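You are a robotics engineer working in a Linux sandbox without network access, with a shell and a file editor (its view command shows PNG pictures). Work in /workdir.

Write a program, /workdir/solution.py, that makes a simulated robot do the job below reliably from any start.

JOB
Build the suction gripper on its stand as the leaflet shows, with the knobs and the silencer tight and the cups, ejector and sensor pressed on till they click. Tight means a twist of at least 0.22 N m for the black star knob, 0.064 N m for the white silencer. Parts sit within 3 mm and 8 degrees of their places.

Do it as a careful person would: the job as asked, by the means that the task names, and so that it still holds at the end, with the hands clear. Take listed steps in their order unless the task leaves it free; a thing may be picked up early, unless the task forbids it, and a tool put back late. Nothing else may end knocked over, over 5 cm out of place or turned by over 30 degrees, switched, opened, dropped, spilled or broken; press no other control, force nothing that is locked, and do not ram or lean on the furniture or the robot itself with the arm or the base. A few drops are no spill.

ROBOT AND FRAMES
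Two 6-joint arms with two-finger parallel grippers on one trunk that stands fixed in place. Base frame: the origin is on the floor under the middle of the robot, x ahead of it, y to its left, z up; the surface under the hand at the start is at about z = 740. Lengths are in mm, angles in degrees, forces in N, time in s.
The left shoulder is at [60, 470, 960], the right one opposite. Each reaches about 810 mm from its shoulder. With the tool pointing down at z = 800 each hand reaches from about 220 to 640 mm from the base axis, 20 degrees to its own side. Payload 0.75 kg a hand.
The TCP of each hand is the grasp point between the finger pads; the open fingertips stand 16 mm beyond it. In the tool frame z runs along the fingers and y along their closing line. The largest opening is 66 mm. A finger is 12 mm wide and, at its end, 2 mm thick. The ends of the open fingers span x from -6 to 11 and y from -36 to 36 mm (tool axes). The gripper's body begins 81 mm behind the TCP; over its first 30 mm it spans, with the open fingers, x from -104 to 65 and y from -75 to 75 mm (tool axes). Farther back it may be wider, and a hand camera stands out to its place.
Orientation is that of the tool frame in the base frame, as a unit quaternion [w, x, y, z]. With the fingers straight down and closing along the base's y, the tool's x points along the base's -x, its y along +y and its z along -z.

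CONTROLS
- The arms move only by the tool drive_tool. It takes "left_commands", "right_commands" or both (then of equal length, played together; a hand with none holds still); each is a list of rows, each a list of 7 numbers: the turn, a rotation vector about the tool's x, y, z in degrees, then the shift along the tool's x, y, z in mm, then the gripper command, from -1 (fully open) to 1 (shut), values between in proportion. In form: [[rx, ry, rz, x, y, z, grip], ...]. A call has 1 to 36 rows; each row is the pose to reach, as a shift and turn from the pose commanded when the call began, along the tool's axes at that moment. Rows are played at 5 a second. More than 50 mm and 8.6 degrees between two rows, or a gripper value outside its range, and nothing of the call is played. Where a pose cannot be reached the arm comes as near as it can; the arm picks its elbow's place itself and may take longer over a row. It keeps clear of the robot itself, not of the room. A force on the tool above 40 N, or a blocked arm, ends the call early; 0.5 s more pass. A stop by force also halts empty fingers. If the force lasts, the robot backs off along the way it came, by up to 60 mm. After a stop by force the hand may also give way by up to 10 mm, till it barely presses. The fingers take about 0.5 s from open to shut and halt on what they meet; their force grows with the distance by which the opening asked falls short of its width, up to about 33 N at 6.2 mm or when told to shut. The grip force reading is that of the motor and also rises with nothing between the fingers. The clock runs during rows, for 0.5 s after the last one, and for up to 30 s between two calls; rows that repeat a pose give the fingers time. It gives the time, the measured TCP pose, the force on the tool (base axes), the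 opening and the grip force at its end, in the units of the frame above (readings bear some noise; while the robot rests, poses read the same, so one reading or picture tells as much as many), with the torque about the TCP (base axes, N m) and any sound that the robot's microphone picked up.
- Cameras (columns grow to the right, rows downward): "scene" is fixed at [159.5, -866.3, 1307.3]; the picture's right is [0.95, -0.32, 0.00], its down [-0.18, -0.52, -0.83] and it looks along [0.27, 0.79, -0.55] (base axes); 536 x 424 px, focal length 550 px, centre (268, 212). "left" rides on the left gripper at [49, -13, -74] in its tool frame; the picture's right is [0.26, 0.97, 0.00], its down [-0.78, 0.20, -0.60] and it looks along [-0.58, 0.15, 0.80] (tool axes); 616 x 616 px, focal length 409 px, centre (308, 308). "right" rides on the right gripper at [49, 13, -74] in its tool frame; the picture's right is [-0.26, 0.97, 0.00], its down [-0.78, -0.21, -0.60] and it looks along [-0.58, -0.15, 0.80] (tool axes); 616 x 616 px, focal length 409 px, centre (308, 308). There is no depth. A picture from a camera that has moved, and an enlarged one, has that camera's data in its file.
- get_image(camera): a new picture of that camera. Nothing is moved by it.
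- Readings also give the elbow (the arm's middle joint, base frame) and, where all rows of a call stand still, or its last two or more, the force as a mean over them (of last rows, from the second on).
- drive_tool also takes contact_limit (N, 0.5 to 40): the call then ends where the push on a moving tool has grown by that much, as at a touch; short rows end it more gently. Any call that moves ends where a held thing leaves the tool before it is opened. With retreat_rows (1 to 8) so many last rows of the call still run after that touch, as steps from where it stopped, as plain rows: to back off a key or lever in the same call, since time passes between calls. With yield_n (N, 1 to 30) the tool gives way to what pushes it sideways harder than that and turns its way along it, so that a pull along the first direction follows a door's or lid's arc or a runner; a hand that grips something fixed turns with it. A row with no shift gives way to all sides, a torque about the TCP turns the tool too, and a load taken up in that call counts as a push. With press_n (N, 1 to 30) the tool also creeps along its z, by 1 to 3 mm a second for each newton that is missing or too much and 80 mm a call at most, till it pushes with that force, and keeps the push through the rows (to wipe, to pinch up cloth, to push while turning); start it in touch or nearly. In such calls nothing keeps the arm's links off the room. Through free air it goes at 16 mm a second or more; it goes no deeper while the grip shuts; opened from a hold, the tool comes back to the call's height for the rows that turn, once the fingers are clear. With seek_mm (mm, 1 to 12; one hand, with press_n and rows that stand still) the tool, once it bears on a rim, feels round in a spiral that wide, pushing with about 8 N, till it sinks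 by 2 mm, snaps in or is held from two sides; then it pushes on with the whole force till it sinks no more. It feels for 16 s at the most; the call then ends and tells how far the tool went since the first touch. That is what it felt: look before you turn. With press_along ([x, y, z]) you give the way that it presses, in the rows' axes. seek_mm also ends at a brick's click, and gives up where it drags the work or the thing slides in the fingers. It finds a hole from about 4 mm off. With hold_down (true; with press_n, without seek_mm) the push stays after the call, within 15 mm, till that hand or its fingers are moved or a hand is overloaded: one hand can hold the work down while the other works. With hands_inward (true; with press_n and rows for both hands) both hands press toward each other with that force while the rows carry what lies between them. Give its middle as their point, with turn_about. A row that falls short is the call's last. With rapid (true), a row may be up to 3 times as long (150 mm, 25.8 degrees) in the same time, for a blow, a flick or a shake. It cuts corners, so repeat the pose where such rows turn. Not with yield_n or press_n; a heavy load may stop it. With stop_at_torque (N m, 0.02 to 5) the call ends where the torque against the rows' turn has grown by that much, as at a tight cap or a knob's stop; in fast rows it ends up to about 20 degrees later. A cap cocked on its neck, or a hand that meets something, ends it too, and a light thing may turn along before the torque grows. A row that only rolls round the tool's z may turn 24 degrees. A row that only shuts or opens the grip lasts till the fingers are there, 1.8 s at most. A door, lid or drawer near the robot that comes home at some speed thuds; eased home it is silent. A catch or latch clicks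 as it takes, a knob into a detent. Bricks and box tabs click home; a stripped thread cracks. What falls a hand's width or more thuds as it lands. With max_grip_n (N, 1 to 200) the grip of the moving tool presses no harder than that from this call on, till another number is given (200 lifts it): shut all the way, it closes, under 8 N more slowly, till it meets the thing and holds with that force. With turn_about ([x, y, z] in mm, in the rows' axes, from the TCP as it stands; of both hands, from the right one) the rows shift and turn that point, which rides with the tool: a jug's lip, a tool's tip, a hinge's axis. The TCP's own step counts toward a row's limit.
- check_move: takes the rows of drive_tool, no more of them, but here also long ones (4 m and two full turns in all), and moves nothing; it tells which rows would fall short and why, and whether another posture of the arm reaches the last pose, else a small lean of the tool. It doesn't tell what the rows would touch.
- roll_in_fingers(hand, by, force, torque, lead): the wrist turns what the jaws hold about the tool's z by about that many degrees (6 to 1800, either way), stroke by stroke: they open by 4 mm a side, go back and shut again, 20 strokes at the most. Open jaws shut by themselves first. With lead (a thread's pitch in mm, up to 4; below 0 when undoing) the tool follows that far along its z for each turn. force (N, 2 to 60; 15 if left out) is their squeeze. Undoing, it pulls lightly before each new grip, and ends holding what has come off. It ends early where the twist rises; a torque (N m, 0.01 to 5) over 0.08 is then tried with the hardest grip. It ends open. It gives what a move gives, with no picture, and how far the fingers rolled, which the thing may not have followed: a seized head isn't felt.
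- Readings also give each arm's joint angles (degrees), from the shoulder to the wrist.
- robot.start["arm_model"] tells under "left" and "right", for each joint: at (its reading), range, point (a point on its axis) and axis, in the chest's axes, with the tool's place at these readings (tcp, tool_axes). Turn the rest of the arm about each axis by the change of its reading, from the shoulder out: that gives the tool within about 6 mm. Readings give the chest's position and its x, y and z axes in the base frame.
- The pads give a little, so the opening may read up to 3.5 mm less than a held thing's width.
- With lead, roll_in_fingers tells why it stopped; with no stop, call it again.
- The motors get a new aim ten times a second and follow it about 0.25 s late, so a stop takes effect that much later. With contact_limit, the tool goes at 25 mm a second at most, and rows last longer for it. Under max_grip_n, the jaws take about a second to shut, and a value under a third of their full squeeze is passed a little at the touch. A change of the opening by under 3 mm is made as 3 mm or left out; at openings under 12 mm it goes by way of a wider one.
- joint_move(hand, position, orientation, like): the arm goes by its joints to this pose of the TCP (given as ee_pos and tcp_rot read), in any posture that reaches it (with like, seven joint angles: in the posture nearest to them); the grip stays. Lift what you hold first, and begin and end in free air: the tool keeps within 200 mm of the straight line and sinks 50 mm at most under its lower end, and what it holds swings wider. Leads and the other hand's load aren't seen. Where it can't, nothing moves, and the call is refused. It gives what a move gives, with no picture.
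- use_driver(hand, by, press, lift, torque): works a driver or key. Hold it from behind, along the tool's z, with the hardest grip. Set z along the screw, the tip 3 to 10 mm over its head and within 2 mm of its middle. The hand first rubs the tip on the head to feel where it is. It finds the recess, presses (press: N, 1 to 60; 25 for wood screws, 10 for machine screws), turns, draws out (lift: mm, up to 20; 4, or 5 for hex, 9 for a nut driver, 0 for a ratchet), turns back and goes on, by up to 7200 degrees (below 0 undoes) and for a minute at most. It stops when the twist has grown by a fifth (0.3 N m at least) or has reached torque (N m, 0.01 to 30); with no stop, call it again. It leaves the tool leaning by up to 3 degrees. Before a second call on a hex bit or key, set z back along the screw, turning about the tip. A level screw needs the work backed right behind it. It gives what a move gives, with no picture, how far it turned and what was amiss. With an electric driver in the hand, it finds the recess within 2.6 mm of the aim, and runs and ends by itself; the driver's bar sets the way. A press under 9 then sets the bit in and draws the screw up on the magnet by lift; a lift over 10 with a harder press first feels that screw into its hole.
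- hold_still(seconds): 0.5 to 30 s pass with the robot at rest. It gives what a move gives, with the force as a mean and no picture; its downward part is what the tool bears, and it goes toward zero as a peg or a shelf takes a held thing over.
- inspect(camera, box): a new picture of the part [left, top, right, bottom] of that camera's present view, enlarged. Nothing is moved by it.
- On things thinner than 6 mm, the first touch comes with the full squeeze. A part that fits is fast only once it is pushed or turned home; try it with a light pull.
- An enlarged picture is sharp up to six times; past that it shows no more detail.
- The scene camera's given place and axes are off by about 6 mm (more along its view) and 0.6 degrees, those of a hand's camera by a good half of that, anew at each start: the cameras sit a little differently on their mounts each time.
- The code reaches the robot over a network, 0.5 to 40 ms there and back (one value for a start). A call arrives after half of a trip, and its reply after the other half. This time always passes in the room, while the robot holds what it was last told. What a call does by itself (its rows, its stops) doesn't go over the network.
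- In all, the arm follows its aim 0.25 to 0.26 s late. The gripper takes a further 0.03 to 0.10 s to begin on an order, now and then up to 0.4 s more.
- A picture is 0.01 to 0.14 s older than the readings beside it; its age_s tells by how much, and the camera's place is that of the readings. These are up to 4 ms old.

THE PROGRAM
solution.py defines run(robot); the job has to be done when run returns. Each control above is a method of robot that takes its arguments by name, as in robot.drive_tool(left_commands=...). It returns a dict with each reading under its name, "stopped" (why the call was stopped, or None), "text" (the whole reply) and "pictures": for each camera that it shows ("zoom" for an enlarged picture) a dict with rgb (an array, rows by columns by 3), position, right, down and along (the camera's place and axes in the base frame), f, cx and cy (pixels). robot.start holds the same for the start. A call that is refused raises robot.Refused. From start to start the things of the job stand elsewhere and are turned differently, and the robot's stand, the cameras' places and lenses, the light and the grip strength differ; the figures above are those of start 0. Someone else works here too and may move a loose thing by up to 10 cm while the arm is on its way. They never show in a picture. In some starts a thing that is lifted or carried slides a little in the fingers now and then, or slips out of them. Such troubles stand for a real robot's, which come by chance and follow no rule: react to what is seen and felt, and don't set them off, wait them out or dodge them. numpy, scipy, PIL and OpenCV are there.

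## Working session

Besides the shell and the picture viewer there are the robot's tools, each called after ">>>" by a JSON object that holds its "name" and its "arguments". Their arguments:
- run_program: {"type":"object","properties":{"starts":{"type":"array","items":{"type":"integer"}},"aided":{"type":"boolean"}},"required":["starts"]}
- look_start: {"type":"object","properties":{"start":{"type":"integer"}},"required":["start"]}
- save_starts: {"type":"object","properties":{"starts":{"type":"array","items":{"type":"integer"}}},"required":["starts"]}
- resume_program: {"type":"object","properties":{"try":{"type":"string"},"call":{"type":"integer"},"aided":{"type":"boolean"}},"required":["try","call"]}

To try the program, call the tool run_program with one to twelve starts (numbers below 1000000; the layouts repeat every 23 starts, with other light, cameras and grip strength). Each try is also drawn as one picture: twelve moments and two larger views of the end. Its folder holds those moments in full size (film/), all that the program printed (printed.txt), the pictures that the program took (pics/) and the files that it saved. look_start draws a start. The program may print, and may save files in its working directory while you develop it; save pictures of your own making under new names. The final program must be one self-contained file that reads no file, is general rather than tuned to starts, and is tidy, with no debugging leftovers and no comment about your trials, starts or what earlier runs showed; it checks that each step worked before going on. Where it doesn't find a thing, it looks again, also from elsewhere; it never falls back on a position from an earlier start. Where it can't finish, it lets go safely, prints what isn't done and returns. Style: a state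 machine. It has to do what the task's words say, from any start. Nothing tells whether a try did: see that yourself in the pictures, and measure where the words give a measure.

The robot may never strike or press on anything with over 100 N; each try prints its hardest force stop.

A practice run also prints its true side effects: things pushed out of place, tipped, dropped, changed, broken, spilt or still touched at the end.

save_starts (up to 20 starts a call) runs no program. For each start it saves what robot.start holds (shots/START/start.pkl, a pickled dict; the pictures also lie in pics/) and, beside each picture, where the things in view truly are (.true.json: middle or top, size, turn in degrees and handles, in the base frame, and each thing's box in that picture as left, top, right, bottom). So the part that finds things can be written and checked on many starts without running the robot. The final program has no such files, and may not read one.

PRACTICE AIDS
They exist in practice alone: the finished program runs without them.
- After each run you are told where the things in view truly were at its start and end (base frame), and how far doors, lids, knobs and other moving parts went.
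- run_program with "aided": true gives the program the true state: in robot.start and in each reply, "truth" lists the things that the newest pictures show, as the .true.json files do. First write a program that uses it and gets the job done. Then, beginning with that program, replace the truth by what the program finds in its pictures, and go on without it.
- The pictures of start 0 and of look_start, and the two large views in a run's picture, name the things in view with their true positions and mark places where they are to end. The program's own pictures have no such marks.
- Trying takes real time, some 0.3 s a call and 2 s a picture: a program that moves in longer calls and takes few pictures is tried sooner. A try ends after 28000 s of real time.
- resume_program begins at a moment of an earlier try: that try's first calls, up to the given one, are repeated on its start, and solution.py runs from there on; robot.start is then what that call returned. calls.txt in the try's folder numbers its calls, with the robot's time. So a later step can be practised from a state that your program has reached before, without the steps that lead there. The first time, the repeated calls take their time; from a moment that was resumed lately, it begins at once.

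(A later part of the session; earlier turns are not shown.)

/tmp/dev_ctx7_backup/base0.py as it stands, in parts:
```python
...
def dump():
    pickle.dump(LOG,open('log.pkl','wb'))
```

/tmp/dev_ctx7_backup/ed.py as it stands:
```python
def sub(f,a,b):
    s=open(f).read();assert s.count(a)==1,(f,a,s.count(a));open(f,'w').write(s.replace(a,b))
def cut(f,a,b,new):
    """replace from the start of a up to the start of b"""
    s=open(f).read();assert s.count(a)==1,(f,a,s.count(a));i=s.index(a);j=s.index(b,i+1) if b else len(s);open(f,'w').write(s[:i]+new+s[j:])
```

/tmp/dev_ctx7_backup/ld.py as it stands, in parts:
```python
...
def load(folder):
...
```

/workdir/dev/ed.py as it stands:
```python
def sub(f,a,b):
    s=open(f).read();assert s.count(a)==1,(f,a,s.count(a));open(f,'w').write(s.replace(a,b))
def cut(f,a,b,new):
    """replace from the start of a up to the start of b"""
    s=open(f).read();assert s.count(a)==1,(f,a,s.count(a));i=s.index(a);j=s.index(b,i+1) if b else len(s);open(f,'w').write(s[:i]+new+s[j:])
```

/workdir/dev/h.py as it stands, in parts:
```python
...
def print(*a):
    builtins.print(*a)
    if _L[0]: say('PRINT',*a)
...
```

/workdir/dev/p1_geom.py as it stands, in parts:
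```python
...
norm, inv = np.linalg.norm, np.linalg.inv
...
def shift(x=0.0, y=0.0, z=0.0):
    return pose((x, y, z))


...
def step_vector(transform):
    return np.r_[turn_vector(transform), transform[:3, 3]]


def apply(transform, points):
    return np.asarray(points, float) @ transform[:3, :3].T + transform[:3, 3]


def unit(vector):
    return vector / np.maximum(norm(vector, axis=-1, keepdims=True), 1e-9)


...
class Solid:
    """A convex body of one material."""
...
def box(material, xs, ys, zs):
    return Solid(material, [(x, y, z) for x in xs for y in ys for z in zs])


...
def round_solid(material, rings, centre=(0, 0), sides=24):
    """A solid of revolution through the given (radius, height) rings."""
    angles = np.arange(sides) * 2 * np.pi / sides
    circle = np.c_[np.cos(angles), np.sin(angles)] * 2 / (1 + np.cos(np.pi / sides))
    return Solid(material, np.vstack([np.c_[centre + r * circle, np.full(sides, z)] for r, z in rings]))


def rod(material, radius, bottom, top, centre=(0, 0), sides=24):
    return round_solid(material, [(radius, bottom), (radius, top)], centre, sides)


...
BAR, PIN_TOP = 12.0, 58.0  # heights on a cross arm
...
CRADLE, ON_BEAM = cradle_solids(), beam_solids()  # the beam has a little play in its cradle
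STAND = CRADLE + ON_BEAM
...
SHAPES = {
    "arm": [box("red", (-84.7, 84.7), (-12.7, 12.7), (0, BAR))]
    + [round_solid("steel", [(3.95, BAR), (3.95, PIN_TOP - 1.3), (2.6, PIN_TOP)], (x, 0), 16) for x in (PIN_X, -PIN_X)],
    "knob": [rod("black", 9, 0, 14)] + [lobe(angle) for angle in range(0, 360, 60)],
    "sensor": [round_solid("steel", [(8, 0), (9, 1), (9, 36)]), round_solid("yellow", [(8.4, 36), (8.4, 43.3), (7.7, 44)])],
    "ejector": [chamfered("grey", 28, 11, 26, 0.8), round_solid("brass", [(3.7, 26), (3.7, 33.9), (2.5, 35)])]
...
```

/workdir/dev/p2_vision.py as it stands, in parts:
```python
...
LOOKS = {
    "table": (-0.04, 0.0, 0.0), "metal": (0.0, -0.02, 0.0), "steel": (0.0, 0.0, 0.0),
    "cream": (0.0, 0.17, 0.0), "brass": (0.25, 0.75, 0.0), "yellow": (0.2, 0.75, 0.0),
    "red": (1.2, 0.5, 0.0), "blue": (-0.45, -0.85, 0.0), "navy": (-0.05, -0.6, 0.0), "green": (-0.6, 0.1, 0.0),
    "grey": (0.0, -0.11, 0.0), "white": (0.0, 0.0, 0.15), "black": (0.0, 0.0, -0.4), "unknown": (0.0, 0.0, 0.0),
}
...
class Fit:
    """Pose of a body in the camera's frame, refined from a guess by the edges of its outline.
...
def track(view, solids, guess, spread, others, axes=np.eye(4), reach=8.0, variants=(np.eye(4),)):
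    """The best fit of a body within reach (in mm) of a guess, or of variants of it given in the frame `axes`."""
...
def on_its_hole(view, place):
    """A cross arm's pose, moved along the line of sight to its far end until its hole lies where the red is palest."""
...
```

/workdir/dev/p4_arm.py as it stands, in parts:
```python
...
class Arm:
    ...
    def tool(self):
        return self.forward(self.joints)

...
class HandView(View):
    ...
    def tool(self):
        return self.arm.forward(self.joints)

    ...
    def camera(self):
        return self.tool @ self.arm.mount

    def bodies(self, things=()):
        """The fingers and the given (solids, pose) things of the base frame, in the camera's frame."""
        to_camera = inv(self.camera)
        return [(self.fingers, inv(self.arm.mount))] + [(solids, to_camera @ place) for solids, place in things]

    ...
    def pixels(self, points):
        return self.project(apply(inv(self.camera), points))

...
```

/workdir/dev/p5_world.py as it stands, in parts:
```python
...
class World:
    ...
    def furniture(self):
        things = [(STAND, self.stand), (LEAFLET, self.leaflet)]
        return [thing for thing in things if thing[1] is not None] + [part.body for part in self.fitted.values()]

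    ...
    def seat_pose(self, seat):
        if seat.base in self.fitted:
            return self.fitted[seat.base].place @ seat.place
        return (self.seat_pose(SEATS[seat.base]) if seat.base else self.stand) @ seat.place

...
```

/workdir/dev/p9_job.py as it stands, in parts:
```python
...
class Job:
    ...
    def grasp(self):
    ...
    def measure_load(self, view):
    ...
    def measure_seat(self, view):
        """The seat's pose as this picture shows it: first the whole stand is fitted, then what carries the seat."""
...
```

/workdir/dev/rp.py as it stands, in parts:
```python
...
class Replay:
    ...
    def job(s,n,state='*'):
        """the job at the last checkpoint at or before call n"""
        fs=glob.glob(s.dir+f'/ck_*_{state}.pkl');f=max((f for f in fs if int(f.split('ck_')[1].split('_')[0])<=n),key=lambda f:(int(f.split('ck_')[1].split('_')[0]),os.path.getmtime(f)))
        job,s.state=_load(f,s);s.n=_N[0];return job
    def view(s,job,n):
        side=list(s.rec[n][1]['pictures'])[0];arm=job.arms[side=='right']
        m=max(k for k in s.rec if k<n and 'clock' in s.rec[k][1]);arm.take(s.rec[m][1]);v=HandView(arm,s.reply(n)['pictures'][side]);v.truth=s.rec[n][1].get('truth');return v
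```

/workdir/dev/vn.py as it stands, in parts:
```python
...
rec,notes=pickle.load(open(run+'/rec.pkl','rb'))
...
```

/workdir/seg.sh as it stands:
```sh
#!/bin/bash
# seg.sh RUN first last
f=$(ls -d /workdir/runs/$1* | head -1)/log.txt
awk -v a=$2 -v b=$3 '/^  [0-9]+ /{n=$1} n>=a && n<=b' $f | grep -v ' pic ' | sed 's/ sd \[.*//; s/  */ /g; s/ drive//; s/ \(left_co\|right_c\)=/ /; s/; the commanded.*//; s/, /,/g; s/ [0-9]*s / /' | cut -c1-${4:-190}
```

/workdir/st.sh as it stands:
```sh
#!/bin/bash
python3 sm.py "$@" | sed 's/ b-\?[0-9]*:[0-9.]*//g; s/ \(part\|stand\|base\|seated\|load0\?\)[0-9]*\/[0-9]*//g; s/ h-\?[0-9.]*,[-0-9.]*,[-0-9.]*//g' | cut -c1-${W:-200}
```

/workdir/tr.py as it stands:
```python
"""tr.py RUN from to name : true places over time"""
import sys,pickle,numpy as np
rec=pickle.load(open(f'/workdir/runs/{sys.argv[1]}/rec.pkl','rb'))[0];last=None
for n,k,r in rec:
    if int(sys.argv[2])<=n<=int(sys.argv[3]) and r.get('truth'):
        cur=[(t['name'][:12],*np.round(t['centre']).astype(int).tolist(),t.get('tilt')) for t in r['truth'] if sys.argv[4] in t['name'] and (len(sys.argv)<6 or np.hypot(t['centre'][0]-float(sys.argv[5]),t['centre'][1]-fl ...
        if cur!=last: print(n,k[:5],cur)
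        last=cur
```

View /workdir/m.png

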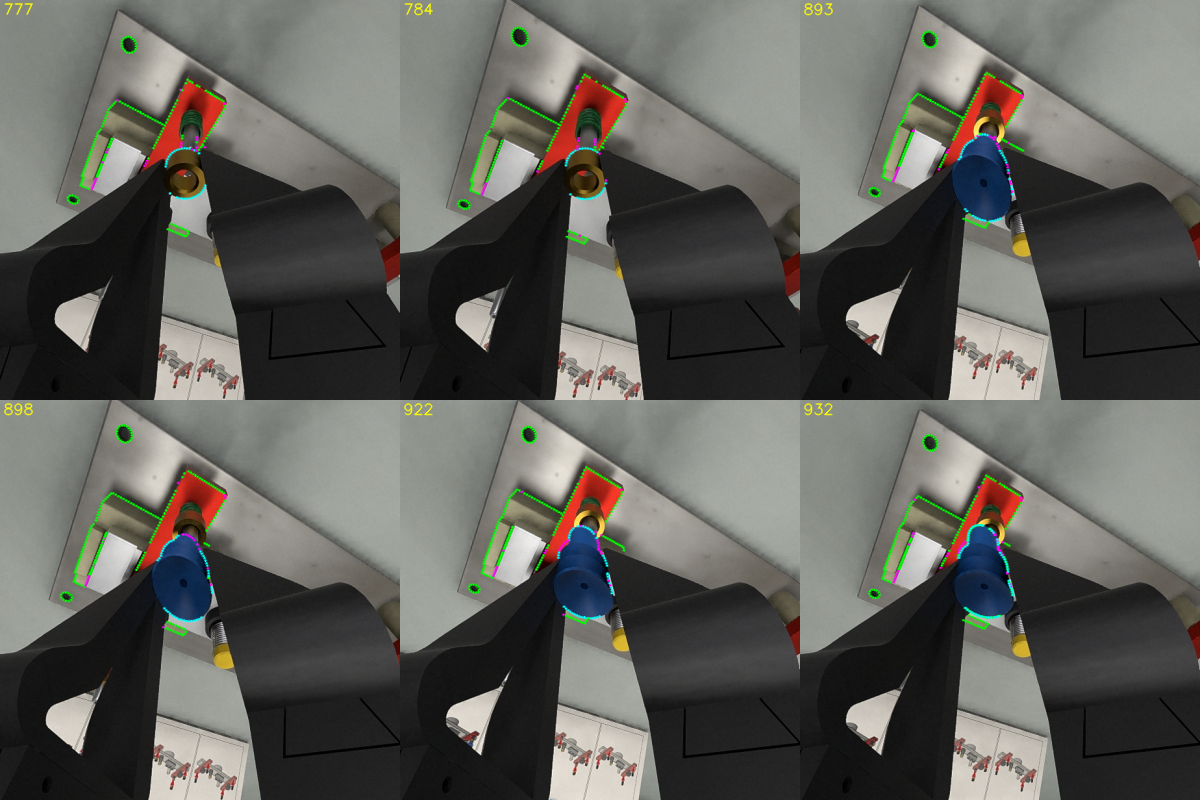

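```bash
cd /workdir; cat > dev/t60.py <<'E'
from rp import *
import dv
dv.say=dv.note=lambda *a:None
ims=[]
for run,n in (('037_start18',777),('037_start18',893),('037_start13',811),('037_start12',783),('037_start15',647),('037_start13',651),('037_start1',748),('037_start11',612)):
    R=Replay(run);job=R.job(n);v=R.view(job,n);seat=job.world.seat_pose(job.seat)
    base=job.world.fitted[job.seat.base].place
    c=v.pixels(apply(base,[*job.seat.place[:2,3]*1.05,22])).astype(int)
    x,y=np.clip(c-65,0,616-130);ims.append(cv2.resize(v.rgb[y:y+130,x:x+130],(325,325),interpolation=cv2.INTER_CUBIC))
Image.fromarray(np.vstack([np.hstack(ims[:4]),np.hstack(ims[4:])])).save('/workdir/m.png')
E
cd dev; python3 t60.py
```

```text
(no output)
```

View /workdir/m.png

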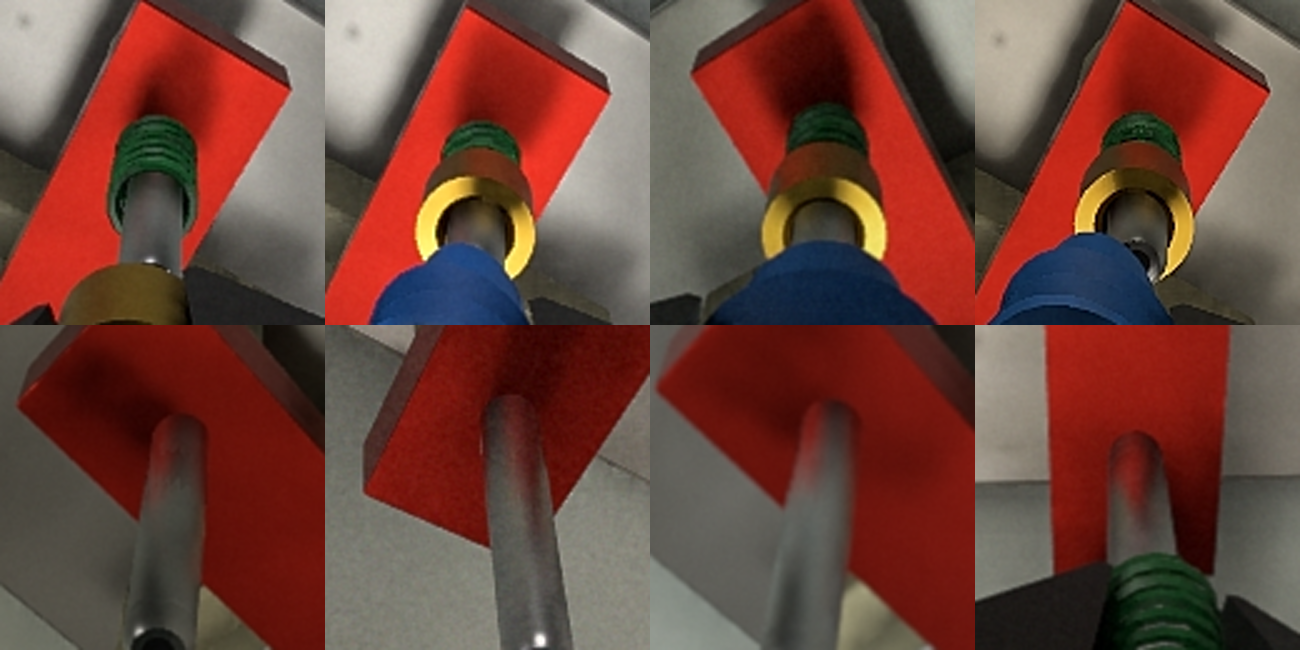

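```bash
cd /workdir/dev; cat > t61.py <<'E'
"""base fit variants against the truth, for parts on pins"""
from rp import *
import dv,re
dv.say=dv.note=lambda *a:None
def nums(s): return [float(x) for x in re.findall(r'-?\d+\.?\d*(?:e-?\d+)?',s)]
def samples(pat):
  for d in sorted(glob.glob(f'/workdir/runs/{pat}*')):
    R=Replay(d);n=0
    for l in open(d+'/log.txt'):
        t=l.strip()
        if not l.startswith(' '): st=t.split()[0];kind=t.split()[-2]
        elif re.match(r'\d+ pic',t): n=int(t.split()[0])
        elif t.startswith('OFFSET') and kind in('spring','collar','cup'):
            v=np.array(nums(t)[:3]);T=R.rec[n][1].get('truth') or R.rec[n-1][1].get('truth') or []
            parts=[x for x in T if kind in x['name'] and x['centre'][2]>850 and abs(x['centre'][2]-v[2]-dict(spring=813,collar=830,cup=851)[kind])<4 ]
            arms=[x for x in T if 'cross' in x['name']]
            if v[2]<4 or len(parts)!=1 or not arms or parts[0]['tilt']>4: continue
            p=np.array(parts[0]['centre'][:2])
            pins=[np.array(a['centre'][:2])+s*66*np.array([np.sin(np.radians(a['yaw'])),-np.cos(np.radians(a['yaw']))]) for a in arms for s in(1,-1)]
            pin=min(pins,key=lambda q:np.linalg.norm(q-p))
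            if np.linalg.norm(pin-p)<15: yield R,n,kind,st,p-pin
pins=SHAPES['arm'][1:]
dv.LOOKS['dull']=(0.35,0.15,-0.1)
top=lambda a=85,b=13:box('red',(-a,a),(-b,b),(BAR-0.1,BAR))
P1=[0.3,0.3,0.8,1,1,0.4];P2=[0.3,0.3,0.8,2,2,0.4]
V=dict(old=(SHAPES['arm'],P1),top=([top()]+pins,P1),top2=([top()]+pins,P2),topn=([top(84.7,12.7)]+pins,P2),dull=([top(),box('dull',(-85,85),(-13,13),(0,BAR-0.1))]+pins,P2))
if __name__=='__main__':
  out=[]
  for i,(R,n,kind,st,true) in enumerate(samples('037')):
    if i%2!=int(sys.argv[1]): continue
    job=R.job(n-1,st);view=R.view(job,n);world,seat=job.world,job.seat
    job.measure_load(view);load=view.arm.load;hp=view.tool@load.place
    held=[(view.arm.load_solids,hp)];fitted=[p.body for p in world.fitted.values()]
    fit=track(view,STAND,inv(view.camera)@world.stand,[0.3,0.3,0.3,2,2,1.5],view.bodies(held+fitted),inv(world.stand)@world.seat_pose(seat),6.0)
    drift=view.camera@fit.place@inv(world.stand) if fit.support>0.4 and fit.count>25 else np.eye(4)
    base,place=world.fitted[seat.base].body
    others=[(s,drift@e) for s,e in [(CRADLE,world.stand),(ON_BEAM,world.stand)]+fitted if s is not base and e is not place]
    row={}
    for k,(solids,pr) in V.items():
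        f=Fit(view,solids,inv(view.camera)@drift@place,pr,view.bodies(held+others),(9,5,3,2),shift(*seat.place[:3,3]))
        e=(hp-view.camera@f.place@seat.place)[:2,3]-true
        a=unit((hp-view.camera)[:2,3]);row[k]=(e@a,e@(-a[1],a[0]),f.support,f.count)
    out.append((R.dir.split('/')[-1],n,kind,row))
  pickle.dump(out,open(f'o{sys.argv[1]}.pkl','wb'))
E
cat > t62.py <<'E'
import pickle,numpy as np
np.set_printoptions(precision=2,suppress=True,linewidth=170)
O=sum((pickle.load(open(f'o{i}.pkl','rb')) for i in (0,1)),[])
for k in O[0][3]:
    E=np.array([o[3][k] for o in O]);e=np.hypot(E[:,0],E[:,1])
    print(k,len(e),np.percentile(e,[50,90,99]),'sup',np.percentile(E[:,2],[5,50]),*[f'{kind} {E[m,:2].mean(0)}±{E[m,:2].std(0)}' for kind in('spring','collar','cup') for m in [np.array([o[2]==kind for o in O])]])
E
time (python3 t61.py 0 & python3 t61.py 1; wait); python3 t62.py
```

```text
old 289 [1.24 2.55 3.44] sup [0.58 0.82] spring [ 0.8  -0.07]±[1.33 0.76] collar [-0.57  0.07]±[1.15 0.73] cup [-0.81  0.09]±[1.05 0.83]
top 289 [0.94 1.91 2.87] sup [0.81 0.96] spring [ 1.42 -0.06]±[0.88 0.53] collar [ 0.13 -0.1 ]±[0.69 0.56] cup [-0.06 -0.11]±[0.6  0.63]
top2 289 [0.91 1.83 2.94] sup [0.81 0.96] spring [ 1.38 -0.07]±[0.87 0.52] collar [ 0.15 -0.12]±[0.69 0.56] cup [-0.03 -0.16]±[0.58 0.62]
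topn 289 [1.01 2.31 3.63] sup [0.78 0.95] spring [ 1.75 -0.07]±[0.98 0.54] collar [ 0.45 -0.11]±[0.74 0.55] cup [ 0.22 -0.19]±[0.6  0.65]
dull 289 [0.95 2.23 3.16] sup [0.55 0.75] spring [ 1.25 -0.12]±[0.84 0.72] collar [-0.06 -0.03]±[0.88 0.66] cup [-0.3  -0.02]±[0.87 0.8 ]
real	1m18.577s
user	2m33.690s
sys	0m0.519s
```

```bash
cd /workdir/dev; python3 - <<'E'
from ed import *
s=open('t61.py').read()
a=s.index("V=dict(");b=s.index("if __name__")
s=s[:a]+'''upins=[Solid('unknown',p.corners) for p in pins]
P3=[0.3,0.3,0.8,2,2,0.2]
V=dict(top2=([top()]+pins,P2),nopin=([top()]+upins,P2),nopinw=([top(85.2,13.2)]+upins,P2),nopinz=([top()]+upins,P3),nopinr=([top()]+upins,[0.15,0.15,0.8,2,2,0.4]))
'''+s[b:]
s=s.replace("    out.append((R.dir","    row['load']=(*(inv(job.move.put)@inv(load.place))[:2,3]*0,*step_vector(load.place@job.move.put)[[1,3]])\n    out.append((R.dir")
open('t61.py','w').write(s)
E
(python3 t61.py 0 & python3 t61.py 1; wait); python3 t62.py; python3 - <<'E'
import pickle,numpy as np
np.set_printoptions(precision=1,suppress=True,linewidth=170)
O=sorted(sum((pickle.load(open(f'/workdir/dev/o{i}.pkl','rb')) for i in (0,1)),[]),key=lambda o:o[:2])
last=None
for o in O:
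    if o[2]=='spring' and (last is None or o[0]!=last[0] or o[1]-last[1]>12): print(o[0],o[1],np.array(o[3]['top2']),np.array(o[3]['nopin']),np.array(o[3]['load'][2:]))
    if o[2]=='spring': last=o
E
```

```text
top2 289 [0.91 1.83 2.94] sup [0.81 0.96] spring [ 1.38 -0.07]±[0.87 0.52] collar [ 0.15 -0.12]±[0.69 0.56] cup [-0.03 -0.16]±[0.58 0.62]
nopin 289 [0.93 1.95 3.  ] sup [0.83 0.98] spring [ 1.43 -0.11]±[0.9  0.56] collar [ 0.15 -0.13]±[0.69 0.59] cup [-0.03 -0.16]±[0.58 0.63]
nopinw 289 [0.92 1.99 3.02] sup [0.58 0.78] spring [ 1.32 -0.09]±[0.96 0.59] collar [ 0.05 -0.14]±[0.75 0.62] cup [-0.16 -0.15]±[0.65 0.6 ]
nopinz 289 [0.93 1.99 2.91] sup [0.82 0.97] spring [ 1.47 -0.1 ]±[0.9  0.56] collar [ 0.2  -0.14]±[0.7  0.59] cup [-0.   -0.16]±[0.59 0.63]
nopinr 289 [0.93 1.95 3.12] sup [0.83 0.97] spring [ 1.43 -0.11]±[0.9  0.56] collar [ 0.15 -0.14]±[0.69 0.58] cup [-0.02 -0.17]±[0.58 0.63]
load 289 [0. 0. 0.] sup [-1.73 -0.14] spring [0. 0.]±[0. 0.] collar [0. 0.]±[0. 0.] cup [0. 0.]±[0. 0.]
037_start0 636 [ 1.4  0.   0.8 68. ] [ 1.4 -0.   1.  58. ] [-0.3  2.2]
037_start0 655 [  1.1   0.2   0.9 193. ] [  1.    0.1   0.9 163. ] [-0.7  1.5]
037_start0 681 [  2.    0.2   1.  262. ] [  2.    0.2   1.  206. ] [-4.5  0.4]
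037_start1 671 [ 1.7  0.1  0.9 84. ] [ 1.7  0.   1.  58. ] [-1.  -1.5]
037_start1 692 [  1.3   0.6   1.  177. ] [  1.3   0.6   1.  145. ] [-0.5  0.6]
037_start1 717 [  1.6  -0.1   1.  210. ] [  1.8  -0.2   1.  162. ] [-0.6 -0.8]
037_start1 743 [  2.4  -0.1   0.9 183. ] [  2.4  -0.1   1.  140. ] [-0.6 -3.8]
037_start11 610 [  1.1   0.4   1.  211. ] [  1.1   0.4   1.  180. ] [-0.5 -0.2]
037_start11 632 [ 1.3 -0.6  0.8 81. ] [ 1.3 -0.7  0.9 50. ] [ 0.5 -1.6]
037_start11 657 [  2.6   0.2   0.9 143. ] [  2.4   0.4   1.  105. ] [0.  1.9]
037_start11 682 [  1.8  -0.3   0.9 193. ] [  1.8  -0.3   1.  156. ] [-0.4 -2.3]
037_start12 539 [ 1.6 -0.4  1.  86. ] [ 1.6 -0.5  1.  56. ] [-1.  -0.4]
037_start12 564 [-0.  -0.2  1.  84. ] [ 0.  -0.   0.9 56. ] [-0.6  1.2]
037_start12 600 [  2.2   0.4   0.9 218. ] [  2.    0.3   0.9 179. ] [-0.7  0.4]
037_start12 627 [  0.5  -0.1   1.  212. ] [  0.5  -0.1   1.  174. ] [-0.3 -1.2]
037_start13 573 [  1.8  -1.    1.  225. ] [  1.7  -1.1   1.  176. ] [-0.5  0.7]
037_start13 597 [  3.3   0.1   0.9 179. ] [  3.1   0.4   1.  119. ] [-0.8 -3.8]
037_start13 622 [  2.3  -1.2   0.9 143. ] [ 2.2 -1.3  1.  96. ] [-0.8 -3.6]
037_start13 647 [  2.6  -0.3   1.  312. ] [  2.6  -0.3   1.  253. ] [-0.3 -0.9]
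037_start15 572 [  1.5  -0.    0.9 171. ] [  1.4  -0.1   0.9 141. ] [-0.8 -0.6]
037_start15 595 [  1.3  -0.4   1.  125. ] [ 1.3 -0.3  1.  92. ] [-0.6 -1.4]
037_start15 619 [  1.4   1.    1.  197. ] [  1.5   1.    1.  168. ] [-0.3  0.8]
037_start15 641 [  2.7  -0.7   0.9 194. ] [  2.7  -0.7   1.  140. ] [-0.7 -2.7]
037_start18 658 [ 0.9  0.4  1.  70. ] [ 0.8  0.2  1.  47. ] [-2.2  1.8]
037_start18 679 [ 0.7  0.9  1.  79. ] [ 0.7  1.   1.  53. ] [-2.3  1.5]
037_start18 708 [  1.7  -1.4   1.  379. ] [  1.7  -1.4   1.  335. ] [-6.1 -2.3]
037_start18 755 [  1.7  -0.1   1.  247. ] [  1.9  -0.3   1.  186. ] [0.1 2.7]
037_start9 547 [  1.5  -0.    1.  177. ] [  1.6   0.    1.  144. ] [-0.6 -0.5]
037_start9 596 [  0.3   0.6   1.  109. ] [ 0.4  0.6  1.  78. ] [-0.8 -1.2]
037_start9 620 [  1.1   0.2   1.  231. ] [  1.1   0.3   1.  173. ] [-1.8 -1.3]
```

```bash
cd /workdir/dev; cat > t63.py <<'E'
from t61 import *
VS=dict(old=[rod("green",6.5,0,22)],b1=[rod("green",6.5,1,22)],b2=[rod("green",6.5,2,22)],bt=[rod("green",6.5,1.2,20.8)],r=[rod("green",6.2,0,22)],ch=[round_solid("green",[(5.8,0.5),(6.4,1.5),(6.4,20.5),(5.8,21.5)])],bt2=[rod("green",6.3,1.5,20.5)])
out=[]
for i,(R,n,kind,st,true) in enumerate(s for s in samples('037') if s[2]=='spring'):
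    if i%2!=int(sys.argv[1]): continue
    job=R.job(n-1,st);view=R.view(job,n);world,seat=job.world,job.seat
    load=view.arm.load;hp=view.tool@load.place
    held=[(view.arm.load_solids,hp)];fitted=[p.body for p in world.fitted.values()]
    fit=track(view,STAND,inv(view.camera)@world.stand,[0.3,0.3,0.3,2,2,1.5],view.bodies(held+fitted),inv(world.stand)@world.seat_pose(seat),6.0)
    drift=view.camera@fit.place@inv(world.stand) if fit.support>0.4 and fit.count>25 else np.eye(4)
    base,place=world.fitted[seat.base].body
    others=[(s,drift@e) for s,e in [(CRADLE,world.stand),(ON_BEAM,world.stand)]+fitted if s is not base and e is not place]
    f=Fit(view,[top()]+pins,inv(view.camera)@drift@place,P2,view.bodies(held+others),(9,5,3,2),shift(*seat.place[:3,3]));sp=view.camera@f.place@seat.place
    T=R.rec[n][1].get('truth') or R.rec[n-1][1].get('truth');z=max(x['centre'][2] for x in T if 'spring' in x['name'])-813
    row={};pads=job.move.put@shift(*job.move.grasp.pad);others=view.bodies(world.furniture())
    for k,solids in VS.items():
        pl=inv(view.arm.mount)@inv(job.move.put)
        for _ in range(2): g=track(view,solids,pl,[0.7,1.5,1.5,2.5,0.4,3],others,pads,5.0);pl=g.place
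        hp=view.camera@pl;e=(hp-sp)[:2,3]-true
        a=unit((hp-view.camera)[:2,3]);row[k]=(e@a,e@(-a[1],a[0]),g.support,g.count,(hp-sp)[2,3]-z)
    out.append((R.dir.split('/')[-1],n,kind,row))
pickle.dump(out,open(f'o{sys.argv[1]}.pkl','wb'))
E
(python3 t63.py 0 & python3 t63.py 1; wait); python3 - <<'E'
import pickle,numpy as np
np.set_printoptions(precision=2,suppress=True,linewidth=170)
O=sum((pickle.load(open(f'/workdir/dev/o{i}.pkl','rb')) for i in (0,1)),[])
for k in O[0][3]:
    E=np.array([o[3][k] for o in O]);print(k,E.mean(0),E.std(0))
E
cd ..; python3 dev/vn.py 037_start13 s=400 599:230,170,400,340 651:230,170,400,340 575:230,170,400,340
```

```text
old [ 1.46 -0.07  0.84 34.9  -2.42] [1.03 0.51 0.08 6.82 0.87]
b1 [ 0.65 -0.05  0.85 34.28 -1.7 ] [0.83 0.51 0.07 5.97 1.06]
b2 [-0.14 -0.04  0.84 33.36 -1.18] [1.04 0.52 0.09 5.38 1.32]
bt [-0.24 -0.02  0.82 32.6  -0.12] [1.02 0.51 0.08 5.63 1.59]
r [ 0.57 -0.09  0.83 35.68 -1.22] [0.81 0.53 0.06 6.18 0.86]
ch [-0.52 -0.03  0.82 32.57  0.13] [1.24 0.52 0.09 5.51 1.91]
bt2 [-0.07 -0.01  0.81 32.48  0.03] [1.63 0.53 0.09 6.02 1.85]
```

View /workdir/m.png

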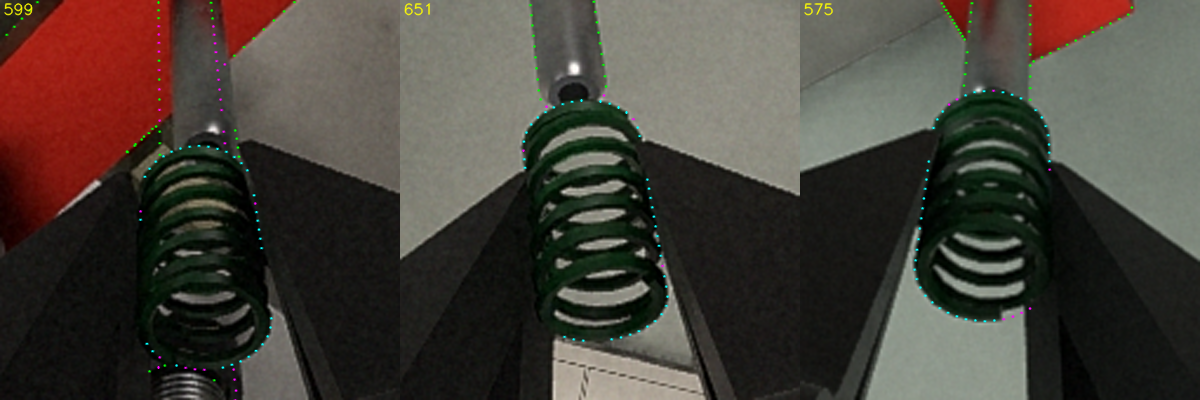

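```bash
cd /workdir/dev; python3 - <<'E'
s=open('t63.py').read()
a=s.index("VS=dict(");b=s.index("out=[]")
s=s[:a]+'''R_=lambda *a:[rod("green",*a)]
VS=dict(a=(R_(6.2,0.5,22),3),b=(R_(6.1,0,22),3),c=(R_(6.25,0.6,21.8),3),a15=(R_(6.2,0.5,22),1.5),c15=(R_(6.25,0.6,21.8),1.5),d15=(R_(6.3,0.8,22),1.5),a1=(R_(6.2,0.5,22),1),old15=(R_(6.5,0,22),1.5))
'''+s[b:].replace("for k,solids in VS","for k,(solids,pz) in VS").replace("0.4,3]","0.4,pz]").replace("[top()]","[top(84.9,12.85)]")
open('t63.py','w').write(s)
E
cat > t64.py <<'E'
import pickle,numpy as np
np.set_printoptions(precision=2,suppress=True,linewidth=170)
O=sum((pickle.load(open(f'/workdir/dev/o{i}.pkl','rb')) for i in (0,1)),[])
for k in O[0][3]:
    E=np.array([o[3][k] for o in O]);print(k,len(E),E.mean(0),E.std(0))
E
(python3 t63.py 0 & python3 t63.py 1; wait); python3 t64.py
cat > t65.py <<'E'
from t61 import *
VS=dict(old=SHAPES['arm'],top=[top(84.9,12.85)]+pins)
out=[]
for d in sorted(glob.glob('/workdir/runs/037*'))[int(sys.argv[1])::2]:
  R=Replay(d);n=0;S=[]
  for l in open(d+'/log.txt'):
    t=l.strip()
    if not l.startswith(' '): st=t.split()[0];kind=t.split()[-2]
    elif re.match(r'\d+ pic',t): n=int(t.split()[0])
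    elif t.startswith('OFFSET') and kind=='arm': S.append((n,st))
  for n,st in S:
    job=R.job(n-1,st)
    if not job.move.seated: continue
    view=R.view(job,n);world=job.world;sp=job.measure_seat(view)
    T=R.rec[n][1].get('truth') or R.rec[n-1][1].get('truth');me=max((x for x in T if 'cross' in x['name']),key=lambda x:x['centre'][2])
    end=next(x for m in range(n,n+200) for x in R.rec[m][1].get('truth') or [] if 'cross' in x['name'] and x['centre'][2]<821 and norm(np.subtract(x['centre'],me['centre'])[:2])<15)
    true=np.subtract(me['centre'],end['centre'])
    row={};pads=job.move.put@shift(*job.move.grasp.pad);others=view.bodies(world.furniture())
    for k,solids in VS.items():
        pl=inv(view.arm.mount)@inv(job.move.put)
        for _ in range(2): g=track(view,solids,pl,[0.7,1.5,1.5,2.5,0.4,3],others,pads,5.0);pl=g.place
        for h,q in (('',pl),('h',on_its_hole(view,pl))):
            hp=view.camera@q;e=(hp-sp)[:3,3]-true
            a=unit(np.r_[(hp-view.camera)[0,3],0]);row[k+h]=(e[:2]@a,e[:2]@(-a[1],a[0]),g.support,g.count,e[2])
    out.append((d,n,kind,row))
pickle.dump(out,open(f'o{sys.argv[1]}.pkl','wb'))
E
(python3 t65.py 0 & python3 t65.py 1; wait); python3 t64.py
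```

```text
a 90 [ 0.33 -0.08  0.84 35.89 -1.04] [1.   0.54 0.06 6.09 0.8 ]
b 90 [ 0.54 -0.09  0.8  34.86 -1.1 ] [1.03 0.55 0.05 5.58 0.82]
c 90 [ 0.23 -0.07  0.86 36.19 -0.76] [1.17 0.53 0.06 6.15 0.79]
a15 90 [ 0.54 -0.07  0.84 36.06 -1.29] [1.39 0.55 0.06 6.17 1.  ]
c15 90 [ 0.49 -0.07  0.85 35.82 -1.21] [1.4  0.55 0.07 6.26 1.16]
d15 90 [ 0.52 -0.06  0.85 35.83 -1.45] [1.29 0.54 0.08 6.2  1.1 ]
a1 90 [ 0.67 -0.07  0.82 35.09 -1.64] [1.4  0.56 0.08 6.64 1.3 ]
old15 90 [ 1.59 -0.08  0.82 34.19 -2.37] [1.26 0.53 0.1  7.05 0.95]
old 61 [  0.14  -0.23   0.97 397.67   0.95] [ 1.08  0.63  0.01 32.06  0.69]
oldh 61 [ -0.16  -0.27   0.97 397.67   1.16] [ 0.77  0.59  0.01 32.06  0.79]
top 61 [  0.6   -0.19   0.98 404.72   0.57] [ 0.8   0.55  0.01 28.59  0.62]
toph 61 [ -0.1   -0.27   0.98 404.72   1.09] [ 0.75  0.6   0.01 28.59  0.77]
```

```bash
cd /workdir; python3 - <<'E'
import glob,re,collections
def nums(s): return [float(x) for x in re.findall(r'-?\d+\.?\d*(?:e-?\d+)?',s)]
D=collections.defaultdict(list)
for d in sorted(glob.glob('runs/037*')):
    for l in open(d+'/log.txt'):
        t=l.strip()
        if not l.startswith(' '): kind=t.split()[-2]
        elif t.startswith('seated sup'): v=nums(t);D[kind].append((int(v[0]*100),int(v[1])))
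for k,v in D.items(): print(k,len(v),'lowest sup',sorted(v)[:7],'lowest n',sorted(v,key=lambda x:x[1])[:6])
E
for r in 0 9 11 18; do ./st.sh 037_start$r | awk -v r="== 037_start$r" '$0==r{f=1;print;next} /^==/{f=0} f' | grep -E "==|!|STOP|THUMB|IN.*IN.*IN|V.*V.*V"; done;  ./st.sh 037_start1 | grep -E "==|!|STOP|THUMB|IN.*IN.*IN|V.*V.*V" | head -12
```

```text
arm 16 lowest sup [(93, 265), (94, 257), (94, 284), (96, 257), (96, 288), (97, 284), (98, 270)] lowest n [(96, 257), (94, 257), (93, 265), (98, 270), (99, 278), (98, 283)]
knob 17 lowest sup [(95, 78), (97, 74), (97, 88), (97, 91), (98, 94), (99, 70), (99, 75)] lowest n [(99, 70), (97, 74), (99, 75), (99, 75), (100, 76), (99, 77)]
sensor 8 lowest sup [(84, 57), (87, 52), (90, 53), (90, 55), (90, 64), (92, 59), (92, 66)] lowest n [(87, 52), (90, 53), (90, 55), (84, 57), (92, 59), (95, 63)]
ejector 8 lowest sup [(77, 109), (83, 82), (84, 92), (85, 81), (85, 98), (86, 85), (90, 94)] lowest n [(85, 81), (83, 82), (86, 85), (91, 88), (84, 92), (90, 94)]
silencer 9 lowest sup [(56, 54), (63, 45), (66, 52), (68, 56), (70, 47), (70, 57), (70, 59)] lowest n [(63, 45), (70, 47), (74, 52), (66, 52), (56, 54), (68, 56)]
spring 39 lowest sup [(15, 4), (45, 22), (46, 12), (47, 18), (51, 21), (54, 14), (54, 15)] lowest n [(15, 4), (57, 11), (46, 12), (54, 14), (56, 14), (54, 15)]
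collar 31 lowest sup [(59, 23), (72, 26), (74, 26), (74, 29), (76, 26), (78, 25), (78, 28)] lowest n [(59, 23), (78, 25), (74, 26), (76, 26), (72, 26), (78, 28)]
cup 28 lowest sup [(97, 69), (98, 80), (98, 82), (99, 71), (99, 75), (99, 81), (99, 84)] lowest n [(97, 69), (100, 71), (100, 71), (99, 71), (100, 74), (99, 75)]
== 037_start0
ejector@436 l-4 w21.. IN0.2,-0.8,4.6 IN-0.1,-0.6,4.4 IN-0.3,0.2,1.7 <snap 21.59> V0.3,0.1,-0.1
Rnear cup@786 r0 w17... IN0.7,-0.3,9.6 IN1.8,1.2,9.2 THUMB <snap 16.63> V-1.0,0.6,-2.4
Lnear cup@888 l-4 w17.. IN-0.2,1.3,6.9 <snap 17.77> V0.4,-0.1,0.5 FINISH !PRINT The suction gripper is built !PRINT done 917 19 cpu 171 MB 357
== 037_start9
Lknob@199 r-15 w33... IN0.5,0.8,11.0 IN0.6,0.7,10.6 IN-0.2,-0.6,7.4 V0.0,0.1,7.2 V-0.9,-0.2,0.1
Rnear collar@721 !no grasp is within reach RECOVER LOOK_ROUND
Rnear collar@728 !no grasp is within reach RECOVER LOOK_ROUND
Rnear collar@734 !no grasp is within reach RECOVER LOOK_ROUND
Rnear collar@740 !no grasp is within reach RECOVER FINISH !right near collar, left far cup, l !PRINT done 744 14 cpu 156 MB 357
== 037_start11
Larm@69 l0 w25.. IN1.5,-0.9,25.7 IN3.0,-1.6,24.7 IN-0.3,-0.3,16.9 V-0.1,0.3,1.6
Lknob@135 l0 w0 !the fingers have missed the part RECOVER LOOK_ROUND
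Rnear cup@836 r-4 w18 pm2.2,0.3,0.8.. IN0.5,0.6,10.4 IN0.6,1.4,10.2 IN-1.3,0.4,8.7 <snap 13.77> V-1.2,0.3,-1.5
Rfar cup@868 r-15 w18.. IN-0.4,0.9,7.5 <snap 14.86> V0.5,0.1,-1.6 FINISH !PRINT The suction gripper is built !PRINT done 896 19 cpu 173 MB 355
== 037_start18
ejector@460 l-4 w21... IN-0.1,-0.8,0.1 THUMB <snap 27.78> V0.1,-0.1,-0.9
silencer@524 l0 w16 !the part does not show in the fing RECOVER.. IN0.2,-0.4,2.2 <pop 0.5> THUMB !the part does not click RECOVER THUMB V-0.3,0.2,0.2
Rnear spring@722 r-30 !the hand does not settle over the  RECOVER LOOK_ROUND
Rfar collar@766 r0 w14... IN0.6,0.8,23.1 IN0.8,1.5,23.2 IN0.6,0.6,23.3 IN1.5,1.8,23.1 IN-0.9,-0.2,22.6 IN-2.9,-0.7,15.9 V-1.5,0.5,-2.7
Rfar cup@882 r0 w18.. IN0.9,0.5,10.3 IN0.6,1.0,10.4 IN-0.9,0.3,10.7 IN-0.9,0.8,11.7 IN-0.1,0.4,10.5 IN0.5,2.4,9.6 IN-0.3,-1.0,10.6 IN0.8,0.6,10.1 IN2.0,0.2,10.0 IN2.0,2.9,7.7 <snap 22.52> V-0.8,-1.0,-
Lnear cup@952 l0 w18.. IN-0.2,0.5,10.1 IN0.2,-0.2,9.7 IN-1.4,0.2,8.3 <snap 17.61> V-1.7,-0.2,-1.5
Lfar cup@1016 l-4 w18.... IN-0.5,1.5,5.5 <snap 15.97> V-0.3,-0.3,-0.2 FINISH !PRINT The suction gripper is built !PRINT done 1053 19 cpu 177 MB 355
== 037_start1
ejector@431 l-4 w21.. IN0.4,-0.5,0.4 THUMB <snap 20.26> V-0.1,-0.2,-0.5
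silencer@510 l0 w16... IN1.1,-0.8,3.9 <pop 0.5> THUMB !the part does not click RECOVER THUMB V-0.0,0.1,-0.0
Rfar cup@953 r-15 w18.. IN0.1,0.5,5.8 <snap 15.83> V0.1,0.2,-1.1 FINISH !PRINT The suction gripper is built !PRINT done 980 19 cpu 187 MB 377
== 037_start11
Larm@69 l0 w25.. IN1.5,-0.9,25.7 IN3.0,-1.6,24.7 IN-0.3,-0.3,16.9 V-0.1,0.3,1.6
Lknob@135 l0 w0 !the fingers have missed the part RECOVER LOOK_ROUND
Rnear cup@836 r-4 w18 pm2.2,0.3,0.8.. IN0.5,0.6,10.4 IN0.6,1.4,10.2 IN-1.3,0.4,8.7 <snap 13.77> V-1.2,0.3,-1.5
Rfar cup@868 r-15 w18.. IN-0.4,0.9,7.5 <snap 14.86> V0.5,0.1,-1.6 FINISH !PRINT The suction gripper is built !PRINT done 896 19 cpu 173 MB 355
== 037_start12
Larm@63 l0 w25 pm-0.5,-2.2,0.1.. IN0.9,-1.6,25.5 IN1.1,-1.7,25.6 IN-0.7,0.3,18.6 V0.2,0.4,1.1
Rfar spring@553 r0 w12 pm-2.1,0.9,-0.1... IN0.5,1.1,42.0 V-0.2,0.7,-0.1 V-0.3,0.3,-0.0 V-0.4,0.2,-0.4 V-0.5,0.3,0.2
```

```bash
cd /workdir; grep -n "heard" runs/037_start1/log.txt runs/037_start18/log.txt | grep -i "pop" | cut -c1-330; ./seg.sh 037_start1 536 610 175 | grep -v "^ *\(drift\|stand sup\|base\|load\|in hand\|regrip miss\|settled\)" | cut -c1-170 | awk 'NR<=200' | grep -B14 -A12 pop; python3 tr.py 037_start1 440 680 ejector
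```

```text
runs/037_start1/log.txt:1062:  543 1184s drive l left_co=9 p[449.7, 59.6, 849.6] F[0.1, -0.6, 0.5] M[0.03, -0.01, 0.1] w16.5 g23.2  heard: pop
runs/037_start18/log.txt:1065:  560 1117s drive l left_co=9 p[400.2, 11.8, 848.1] F[-2.7, 3.2, 0.5] M[0.03, -0.02, 0.07] w16.5 g23.5  heard: pop
 536 l 9 p[450.9,58.0,854.3] F[-4.1,3.6,0.1] M[-0.08,0.01,-0.06] w32.5 g0.1 
 537 l 1 p[451.0,58.0,854.3] F[-3.17,3.5,0.38] M[-0.03,0.05,-0.1] w32.5 g0.0 
 538 l 4 p[451.2,57.7,854.0] F[-0.46,0.5,1.86] M[0.08,0.01,-0.1] w32.5 g0.1 
 539 l 4 p[450.5,59.2,850.7] F[-0.61,1.02,2.28] M[-0.06,-0.02,-0.07] w32.5 g0.1 
 540 l 4 p[449.5,60.3,848.3] F[3.23,-3.02,1.96] M[0.03,0.12,-0.07] w32.5 g0.1 
 541 l 3 p[448.9,61.0,848.0] F[-4.8,6.3,-1.6] M[-0.11,-0.06,-0.06] w32.5 g0.1 
 542 l 2 max_gri=25 p[448.6,60.3,848.6] F[-3.96,3.73,-0.17] M[0.08,0.2,0.02] w16.5 g23.2 
 gripped [ 0.9 -0.2 31.4]
 543 l 9 p[449.7,59.6,849.6] F[0.1,-0.6,0.5] M[0.03,-0.01,0.1] w16.5 g23.2 heard: pop
 544 l 9 p[448.8,59.9,848.8] F[-0.9,0.0,1.0] M[-0.01,-0.07,0.07] w16.5 g23.7 
 545 l 1 p[448.7,59.9,848.9] F[-3.39,2.59,0.39] M[-0.05,-0.11,0.13] w16.5 g23.7 
 bite 564 0.13 [ 0.7 -0.2 31.6] -0.25
 546 l 2 p[449.8,59.7,847.8] F[1.59,-2.0,0.02] M[-0.1,-0.05,-0.01] w31.6 g0.0 
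 547 l 1 p[449.8,59.7,847.8] F[1.6,-1.6,-0.7] M[-0.09,-0.05,0.01] w31.6 g0.0 
 548 l 9 p[449.4,60.7,848.5] F[-5.1,6.2,0.1] M[-0.05,-0.02,-0.07] w31.6 g0.0 
 549 l 9 p[450.1,59.4,849.3] F[-3.7,4.9,-0.6] M[-0.12,-0.08,-0.09] w31.6 g0.2 
 550 l 1 p[450.0,59.6,849.4] F[-5.29,5.68,-0.41] M[-0.09,-0.07,-0.05] w31.6 g0.0 
 551 l 3 p[450.0,59.9,850.8] F[-9.3,9.9,-0.6] M[-0.08,-0.08,-0.07] w31.6 g0.0 
 552 l 2 max_gri=25 p[449.4,59.2,851.2] F[-3.76,3.45,0.46] M[0.15,0.24,0.04] w16.8 g22.5 
 gripped [-0.5 -0.3 33.9]
 553 l 9 p[449.0,59.4,850.7] F[-5.6,4.7,0.2] M[-0.06,-0.06,0.12] w16.8 g22.8 
440 drive [('grey vacuum ', 406, 358, 784, 1)]
441 drive [('grey vacuum ', 451, 58, 883, 1)]
442 drive [('grey vacuum ', 450, 58, 829, 1)]
444 drive [('grey vacuum ', 451, 61, 819, 1)]
445 drive [('grey vacuum ', 449, 60, 821, 1)]
447 drive [('grey vacuum ', 449, 59, 809, 1)]
450 drive [('grey vacuum ', 449, 59, 808, 1)]
452 drive [('grey vacuum ', 449, 59, 809, 1)]
453 drive [('grey vacuum ', 450, 59, 809, 0)]
458 drive [('grey vacuum ', 449, 59, 809, 0)]
459 drive [('grey vacuum ', 449, 59, 809, 1)]
460 drive [('grey vacuum ', 449, 59, 808, 0)]
543 drive [('grey vacuum ', 449, 59, 809, 1)]
544 drive [('grey vacuum ', 450, 59, 809, 0)]
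546 drive [('grey vacuum ', 449, 59, 809, 0)]
552 drive [('grey vacuum ', 450, 59, 809, 0)]
553 drive [('grey vacuum ', 449, 59, 809, 0)]
562 drive [('grey vacuum ', 450, 59, 809, 0)]
563 drive [('grey vacuum ', 449, 59, 809, 1)]
565 drive [('grey vacuum ', 450, 59, 810, 1)]
567 drive [('grey vacuum ', 449, 59, 810, 1)]
568 drive [('grey vacuum ', 449, 60, 809, 1)]
569 drive [('grey vacuum ', 449, 59, 810, 1)]
570 drive [('grey vacuum ', 449, 59, 809, 0)]
576 drive [('grey vacuum ', 450, 59, 809, 0)]
577 drive [('grey vacuum ', 450, 58, 812, 0)]
578 drive [('grey vacuum ', 449, 59, 809, 0)]
582 drive [('grey vacuum ', 450, 59, 809, 0)]
589 drive [('grey vacuum ', 449, 59, 812, 1)]
590 drive [('grey vacuum ', 449, 59, 810, 0)]
591 drive [('grey vacuum ', 450, 59, 809, 0)]
601 drive [('grey vacuum ', 449, 59, 809, 0)]
608 drive [('grey vacuum ', 450, 58, 809, 0)]
609 drive [('grey vacuum ', 449, 59, 809, 0)]
614 drive [('grey vacuum ', 450, 59, 809, 0)]
619 drive [('grey vacuum ', 450, 58, 809, 0)]
621 drive [('grey vacuum ', 449, 59, 809, 0)]
625 drive [('grey vacuum ', 449, 59, 810, 0)]
626 drive [('grey vacuum ', 449, 59, 809, 0)]
632 drive [('grey vacuum ', 450, 59, 809, 0)]
633 drive [('grey vacuum ', 449, 59, 809, 1)]
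634 drive [('grey vacuum ', 449, 59, 809, 0)]
643 drive [('grey vacuum ', 449, 59, 808, 1)]
644 drive [('grey vacuum ', 449, 59, 807, 0)]
646 drive [('grey vacuum ', 449, 59, 808, 0)]
647 drive [('grey vacuum ', 449, 59, 807, 0)]
656 drive [('grey vacuum ', 449, 59, 808, 1)]
657 drive [('grey vacuum ', 449, 59, 807, 0)]
```

```bash
cd /workdir; ./seg.sh 037_start1 636 660 150 | grep -v "^ *\(drift\|stand sup\|base\|load\|in hand\|regrip miss\|settled\)"; python3 tr.py 037_start18 545 680 ejector | awk '{print $1,$7,$8}' | tr '\n' ' '; grep -h -A400 "heard: pop" runs/03*/log.txt | grep -E "heard|^thumb|^choose" | cut -c1-12,100-200 | head -30
```

```text
 636 l 2 p[451.0,58.1,882.6] F[-0.13,0.12,-4.26] M[-0.1,-0.04,-0.04] w0.0 g22.6 
 637 l 12 p[452.4,58.3,877.9] F[1.5,-0.87,2.94] M[0.1,0.0,-0.13] w0.0 g22.4 
 638 l 10 p[451.7,57.3,879.2] F[-0.76,1.04,2.19] M[-0.02,-0.1,-0.08] w0.0 g23.0 
 639 l 6 p[452.2,57.0,870.3] F[1.12,-0.99,3.09] M[0.12,0.07,0.02] w0.0 g22.7 
 640 l 3 p[452.1,56.9,868.4] F[1.22,-1.3,3.25] M[0.12,0.04,-0.01] w0.0 g22.8 
 641 l 8 p[452.2,56.8,867.9] F[2.33,-2.68,11.03] M[0.18,0.04,-0.02] w0.0 g23.1 
 642 l 8 p[452.2,56.9,867.7] F[4.55,-4.9,16.7] M[0.21,0.04,0.02] w0.0 g22.5 
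 643 l 8 p[452.9,57.3,867.3] F[6.2,-6.06,22.91] M[0.2,0.11,-0.03] w0.0 g22.6 
 644 l 8 p[452.2,57.2,866.5] F[-2.62,1.98,25.98] M[0.13,0.04,0.0] w0.0 g22.7 
 645 l 8 p[452.1,57.3,866.5] F[-6.85,6.47,28.92] M[-0.04,-0.15,-0.02] w0.0 g22.7 
 646 l 3 p[452.0,56.5,866.8] F[11.2,-12.3,1.8] M[0.16,0.04,0.09] w0.0 g22.6 
 PRINT silencer,thumb: the part does not click
recover silencer @646
thumb silencer @646
 647 l 5 p[452.1,56.7,887.1] F[0.64,-0.28,-4.62] M[-0.09,-0.02,0.0] w0.0 g22.7 
 648 l 2 p[452.3,56.7,887.5] F[0.12,-0.29,-4.41] M[-0.14,-0.05,0.01] w0.0 g22.2 
 649 l 9 p[452.5,56.7,881.5] F[1.3,-1.01,3.04] M[0.11,0.04,-0.1] w0.0 g22.4 
 650 l 7 p[451.9,57.0,867.8] F[2.43,-1.97,3.04] M[0.1,0.02,0.02] w0.0 g22.0 
 651 l 8 p[452.2,57.2,866.5] F[5.64,-5.12,12.49] M[0.14,0.13,-0.04] w0.0 g22.9 
 652 l 8 p[452.2,57.3,866.4] F[-5.15,5.38,14.54] M[-0.02,-0.12,0.0] w0.0 g23.2 
 653 l 8 p[452.2,57.3,866.3] F[-6.43,6.77,19.28] M[-0.06,-0.09,-0.06] w0.0 g22.7 
 654 l 8 p[452.4,57.3,866.1] F[1.96,-2.05,28.67] M[0.19,0.13,-0.07] w0.0 g22.5 
 655 l 8 p[452.4,57.3,866.1] F[3.84,-3.92,33.61] M[0.3,0.06,-0.02] w0.0 g22.6 
 656 l 3 p[453.0,57.0,867.0] F[8.6,-8.9,3.2] M[0.17,0.08,-0.01] w0.0 g22.9 
 657 l 5 p[452.1,57.4,879.0] F[1.52,-1.87,-4.64] M[-0.08,-0.07,0.01] w0.0 g23.0 
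release silencer @657
 658 l 3 p[451.2,56.9,877.5] F[4.6,-5.4,-0.5] M[0.0,-0.08,0.05] w0.0 g22.6 
 659 l 2 p[451.1,57.5,878.0] F[-1.14,0.75,-1.73] M[-0.09,0.03,0.01] w26.1 g0.1 
 660 l 3 p[451.3,57.3,885.1] F[0.44,-0.73,-4.36] M[-0.09,-0.04,0.0] w26.1 g0.1 
verify silencer @660
545 8, 808, 546 7, 808, 548 8, 808, 560 9, 810, 561 9, 810, 562 9, 811, 563 9, 809, 570 8, 809, 571 9, 811, 572 8, 811, 574 9, 809, 582 9, 809, 583 9, 809, 584 8, 809, 585 8, 810, 588 8, 810, 590 9, 809, 598 9, 809, 599 9, 813, 600 9, 809, 605 9, 809, 606 9, 809, 613 9, 809, 614 9, 809, 626 9, 808, 627 9, 807, 635 9, 808, 637 9, 807, 647   658 9, 807,   202 533s d.02, 0.09] w16.5 g31.6  the left tool went since the first touch: [-1.4, 0.3, 0.6] | heard: pop
choose silen
  250 627s d.22] w15.3 g19.6  heard: pop
choose silen
choose silen
  608 1285s .4  heard: pop
thumb silenc
thumb silenc
thumb silenc
thumb silenc
  516 1076s 3.5  heard: pop
  518 1078s 1.6 g0.1  heard: snap
choose silen
choose left 
choose right
choose left 
choose right
  543 1184s .2  heard: pop
thumb silenc
thumb silenc
choose silen
choose left 
choose left 
choose right
  560 1117s 3.5  heard: pop
thumb silenc
thumb silenc
choose silen
choose left 
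choose right
```

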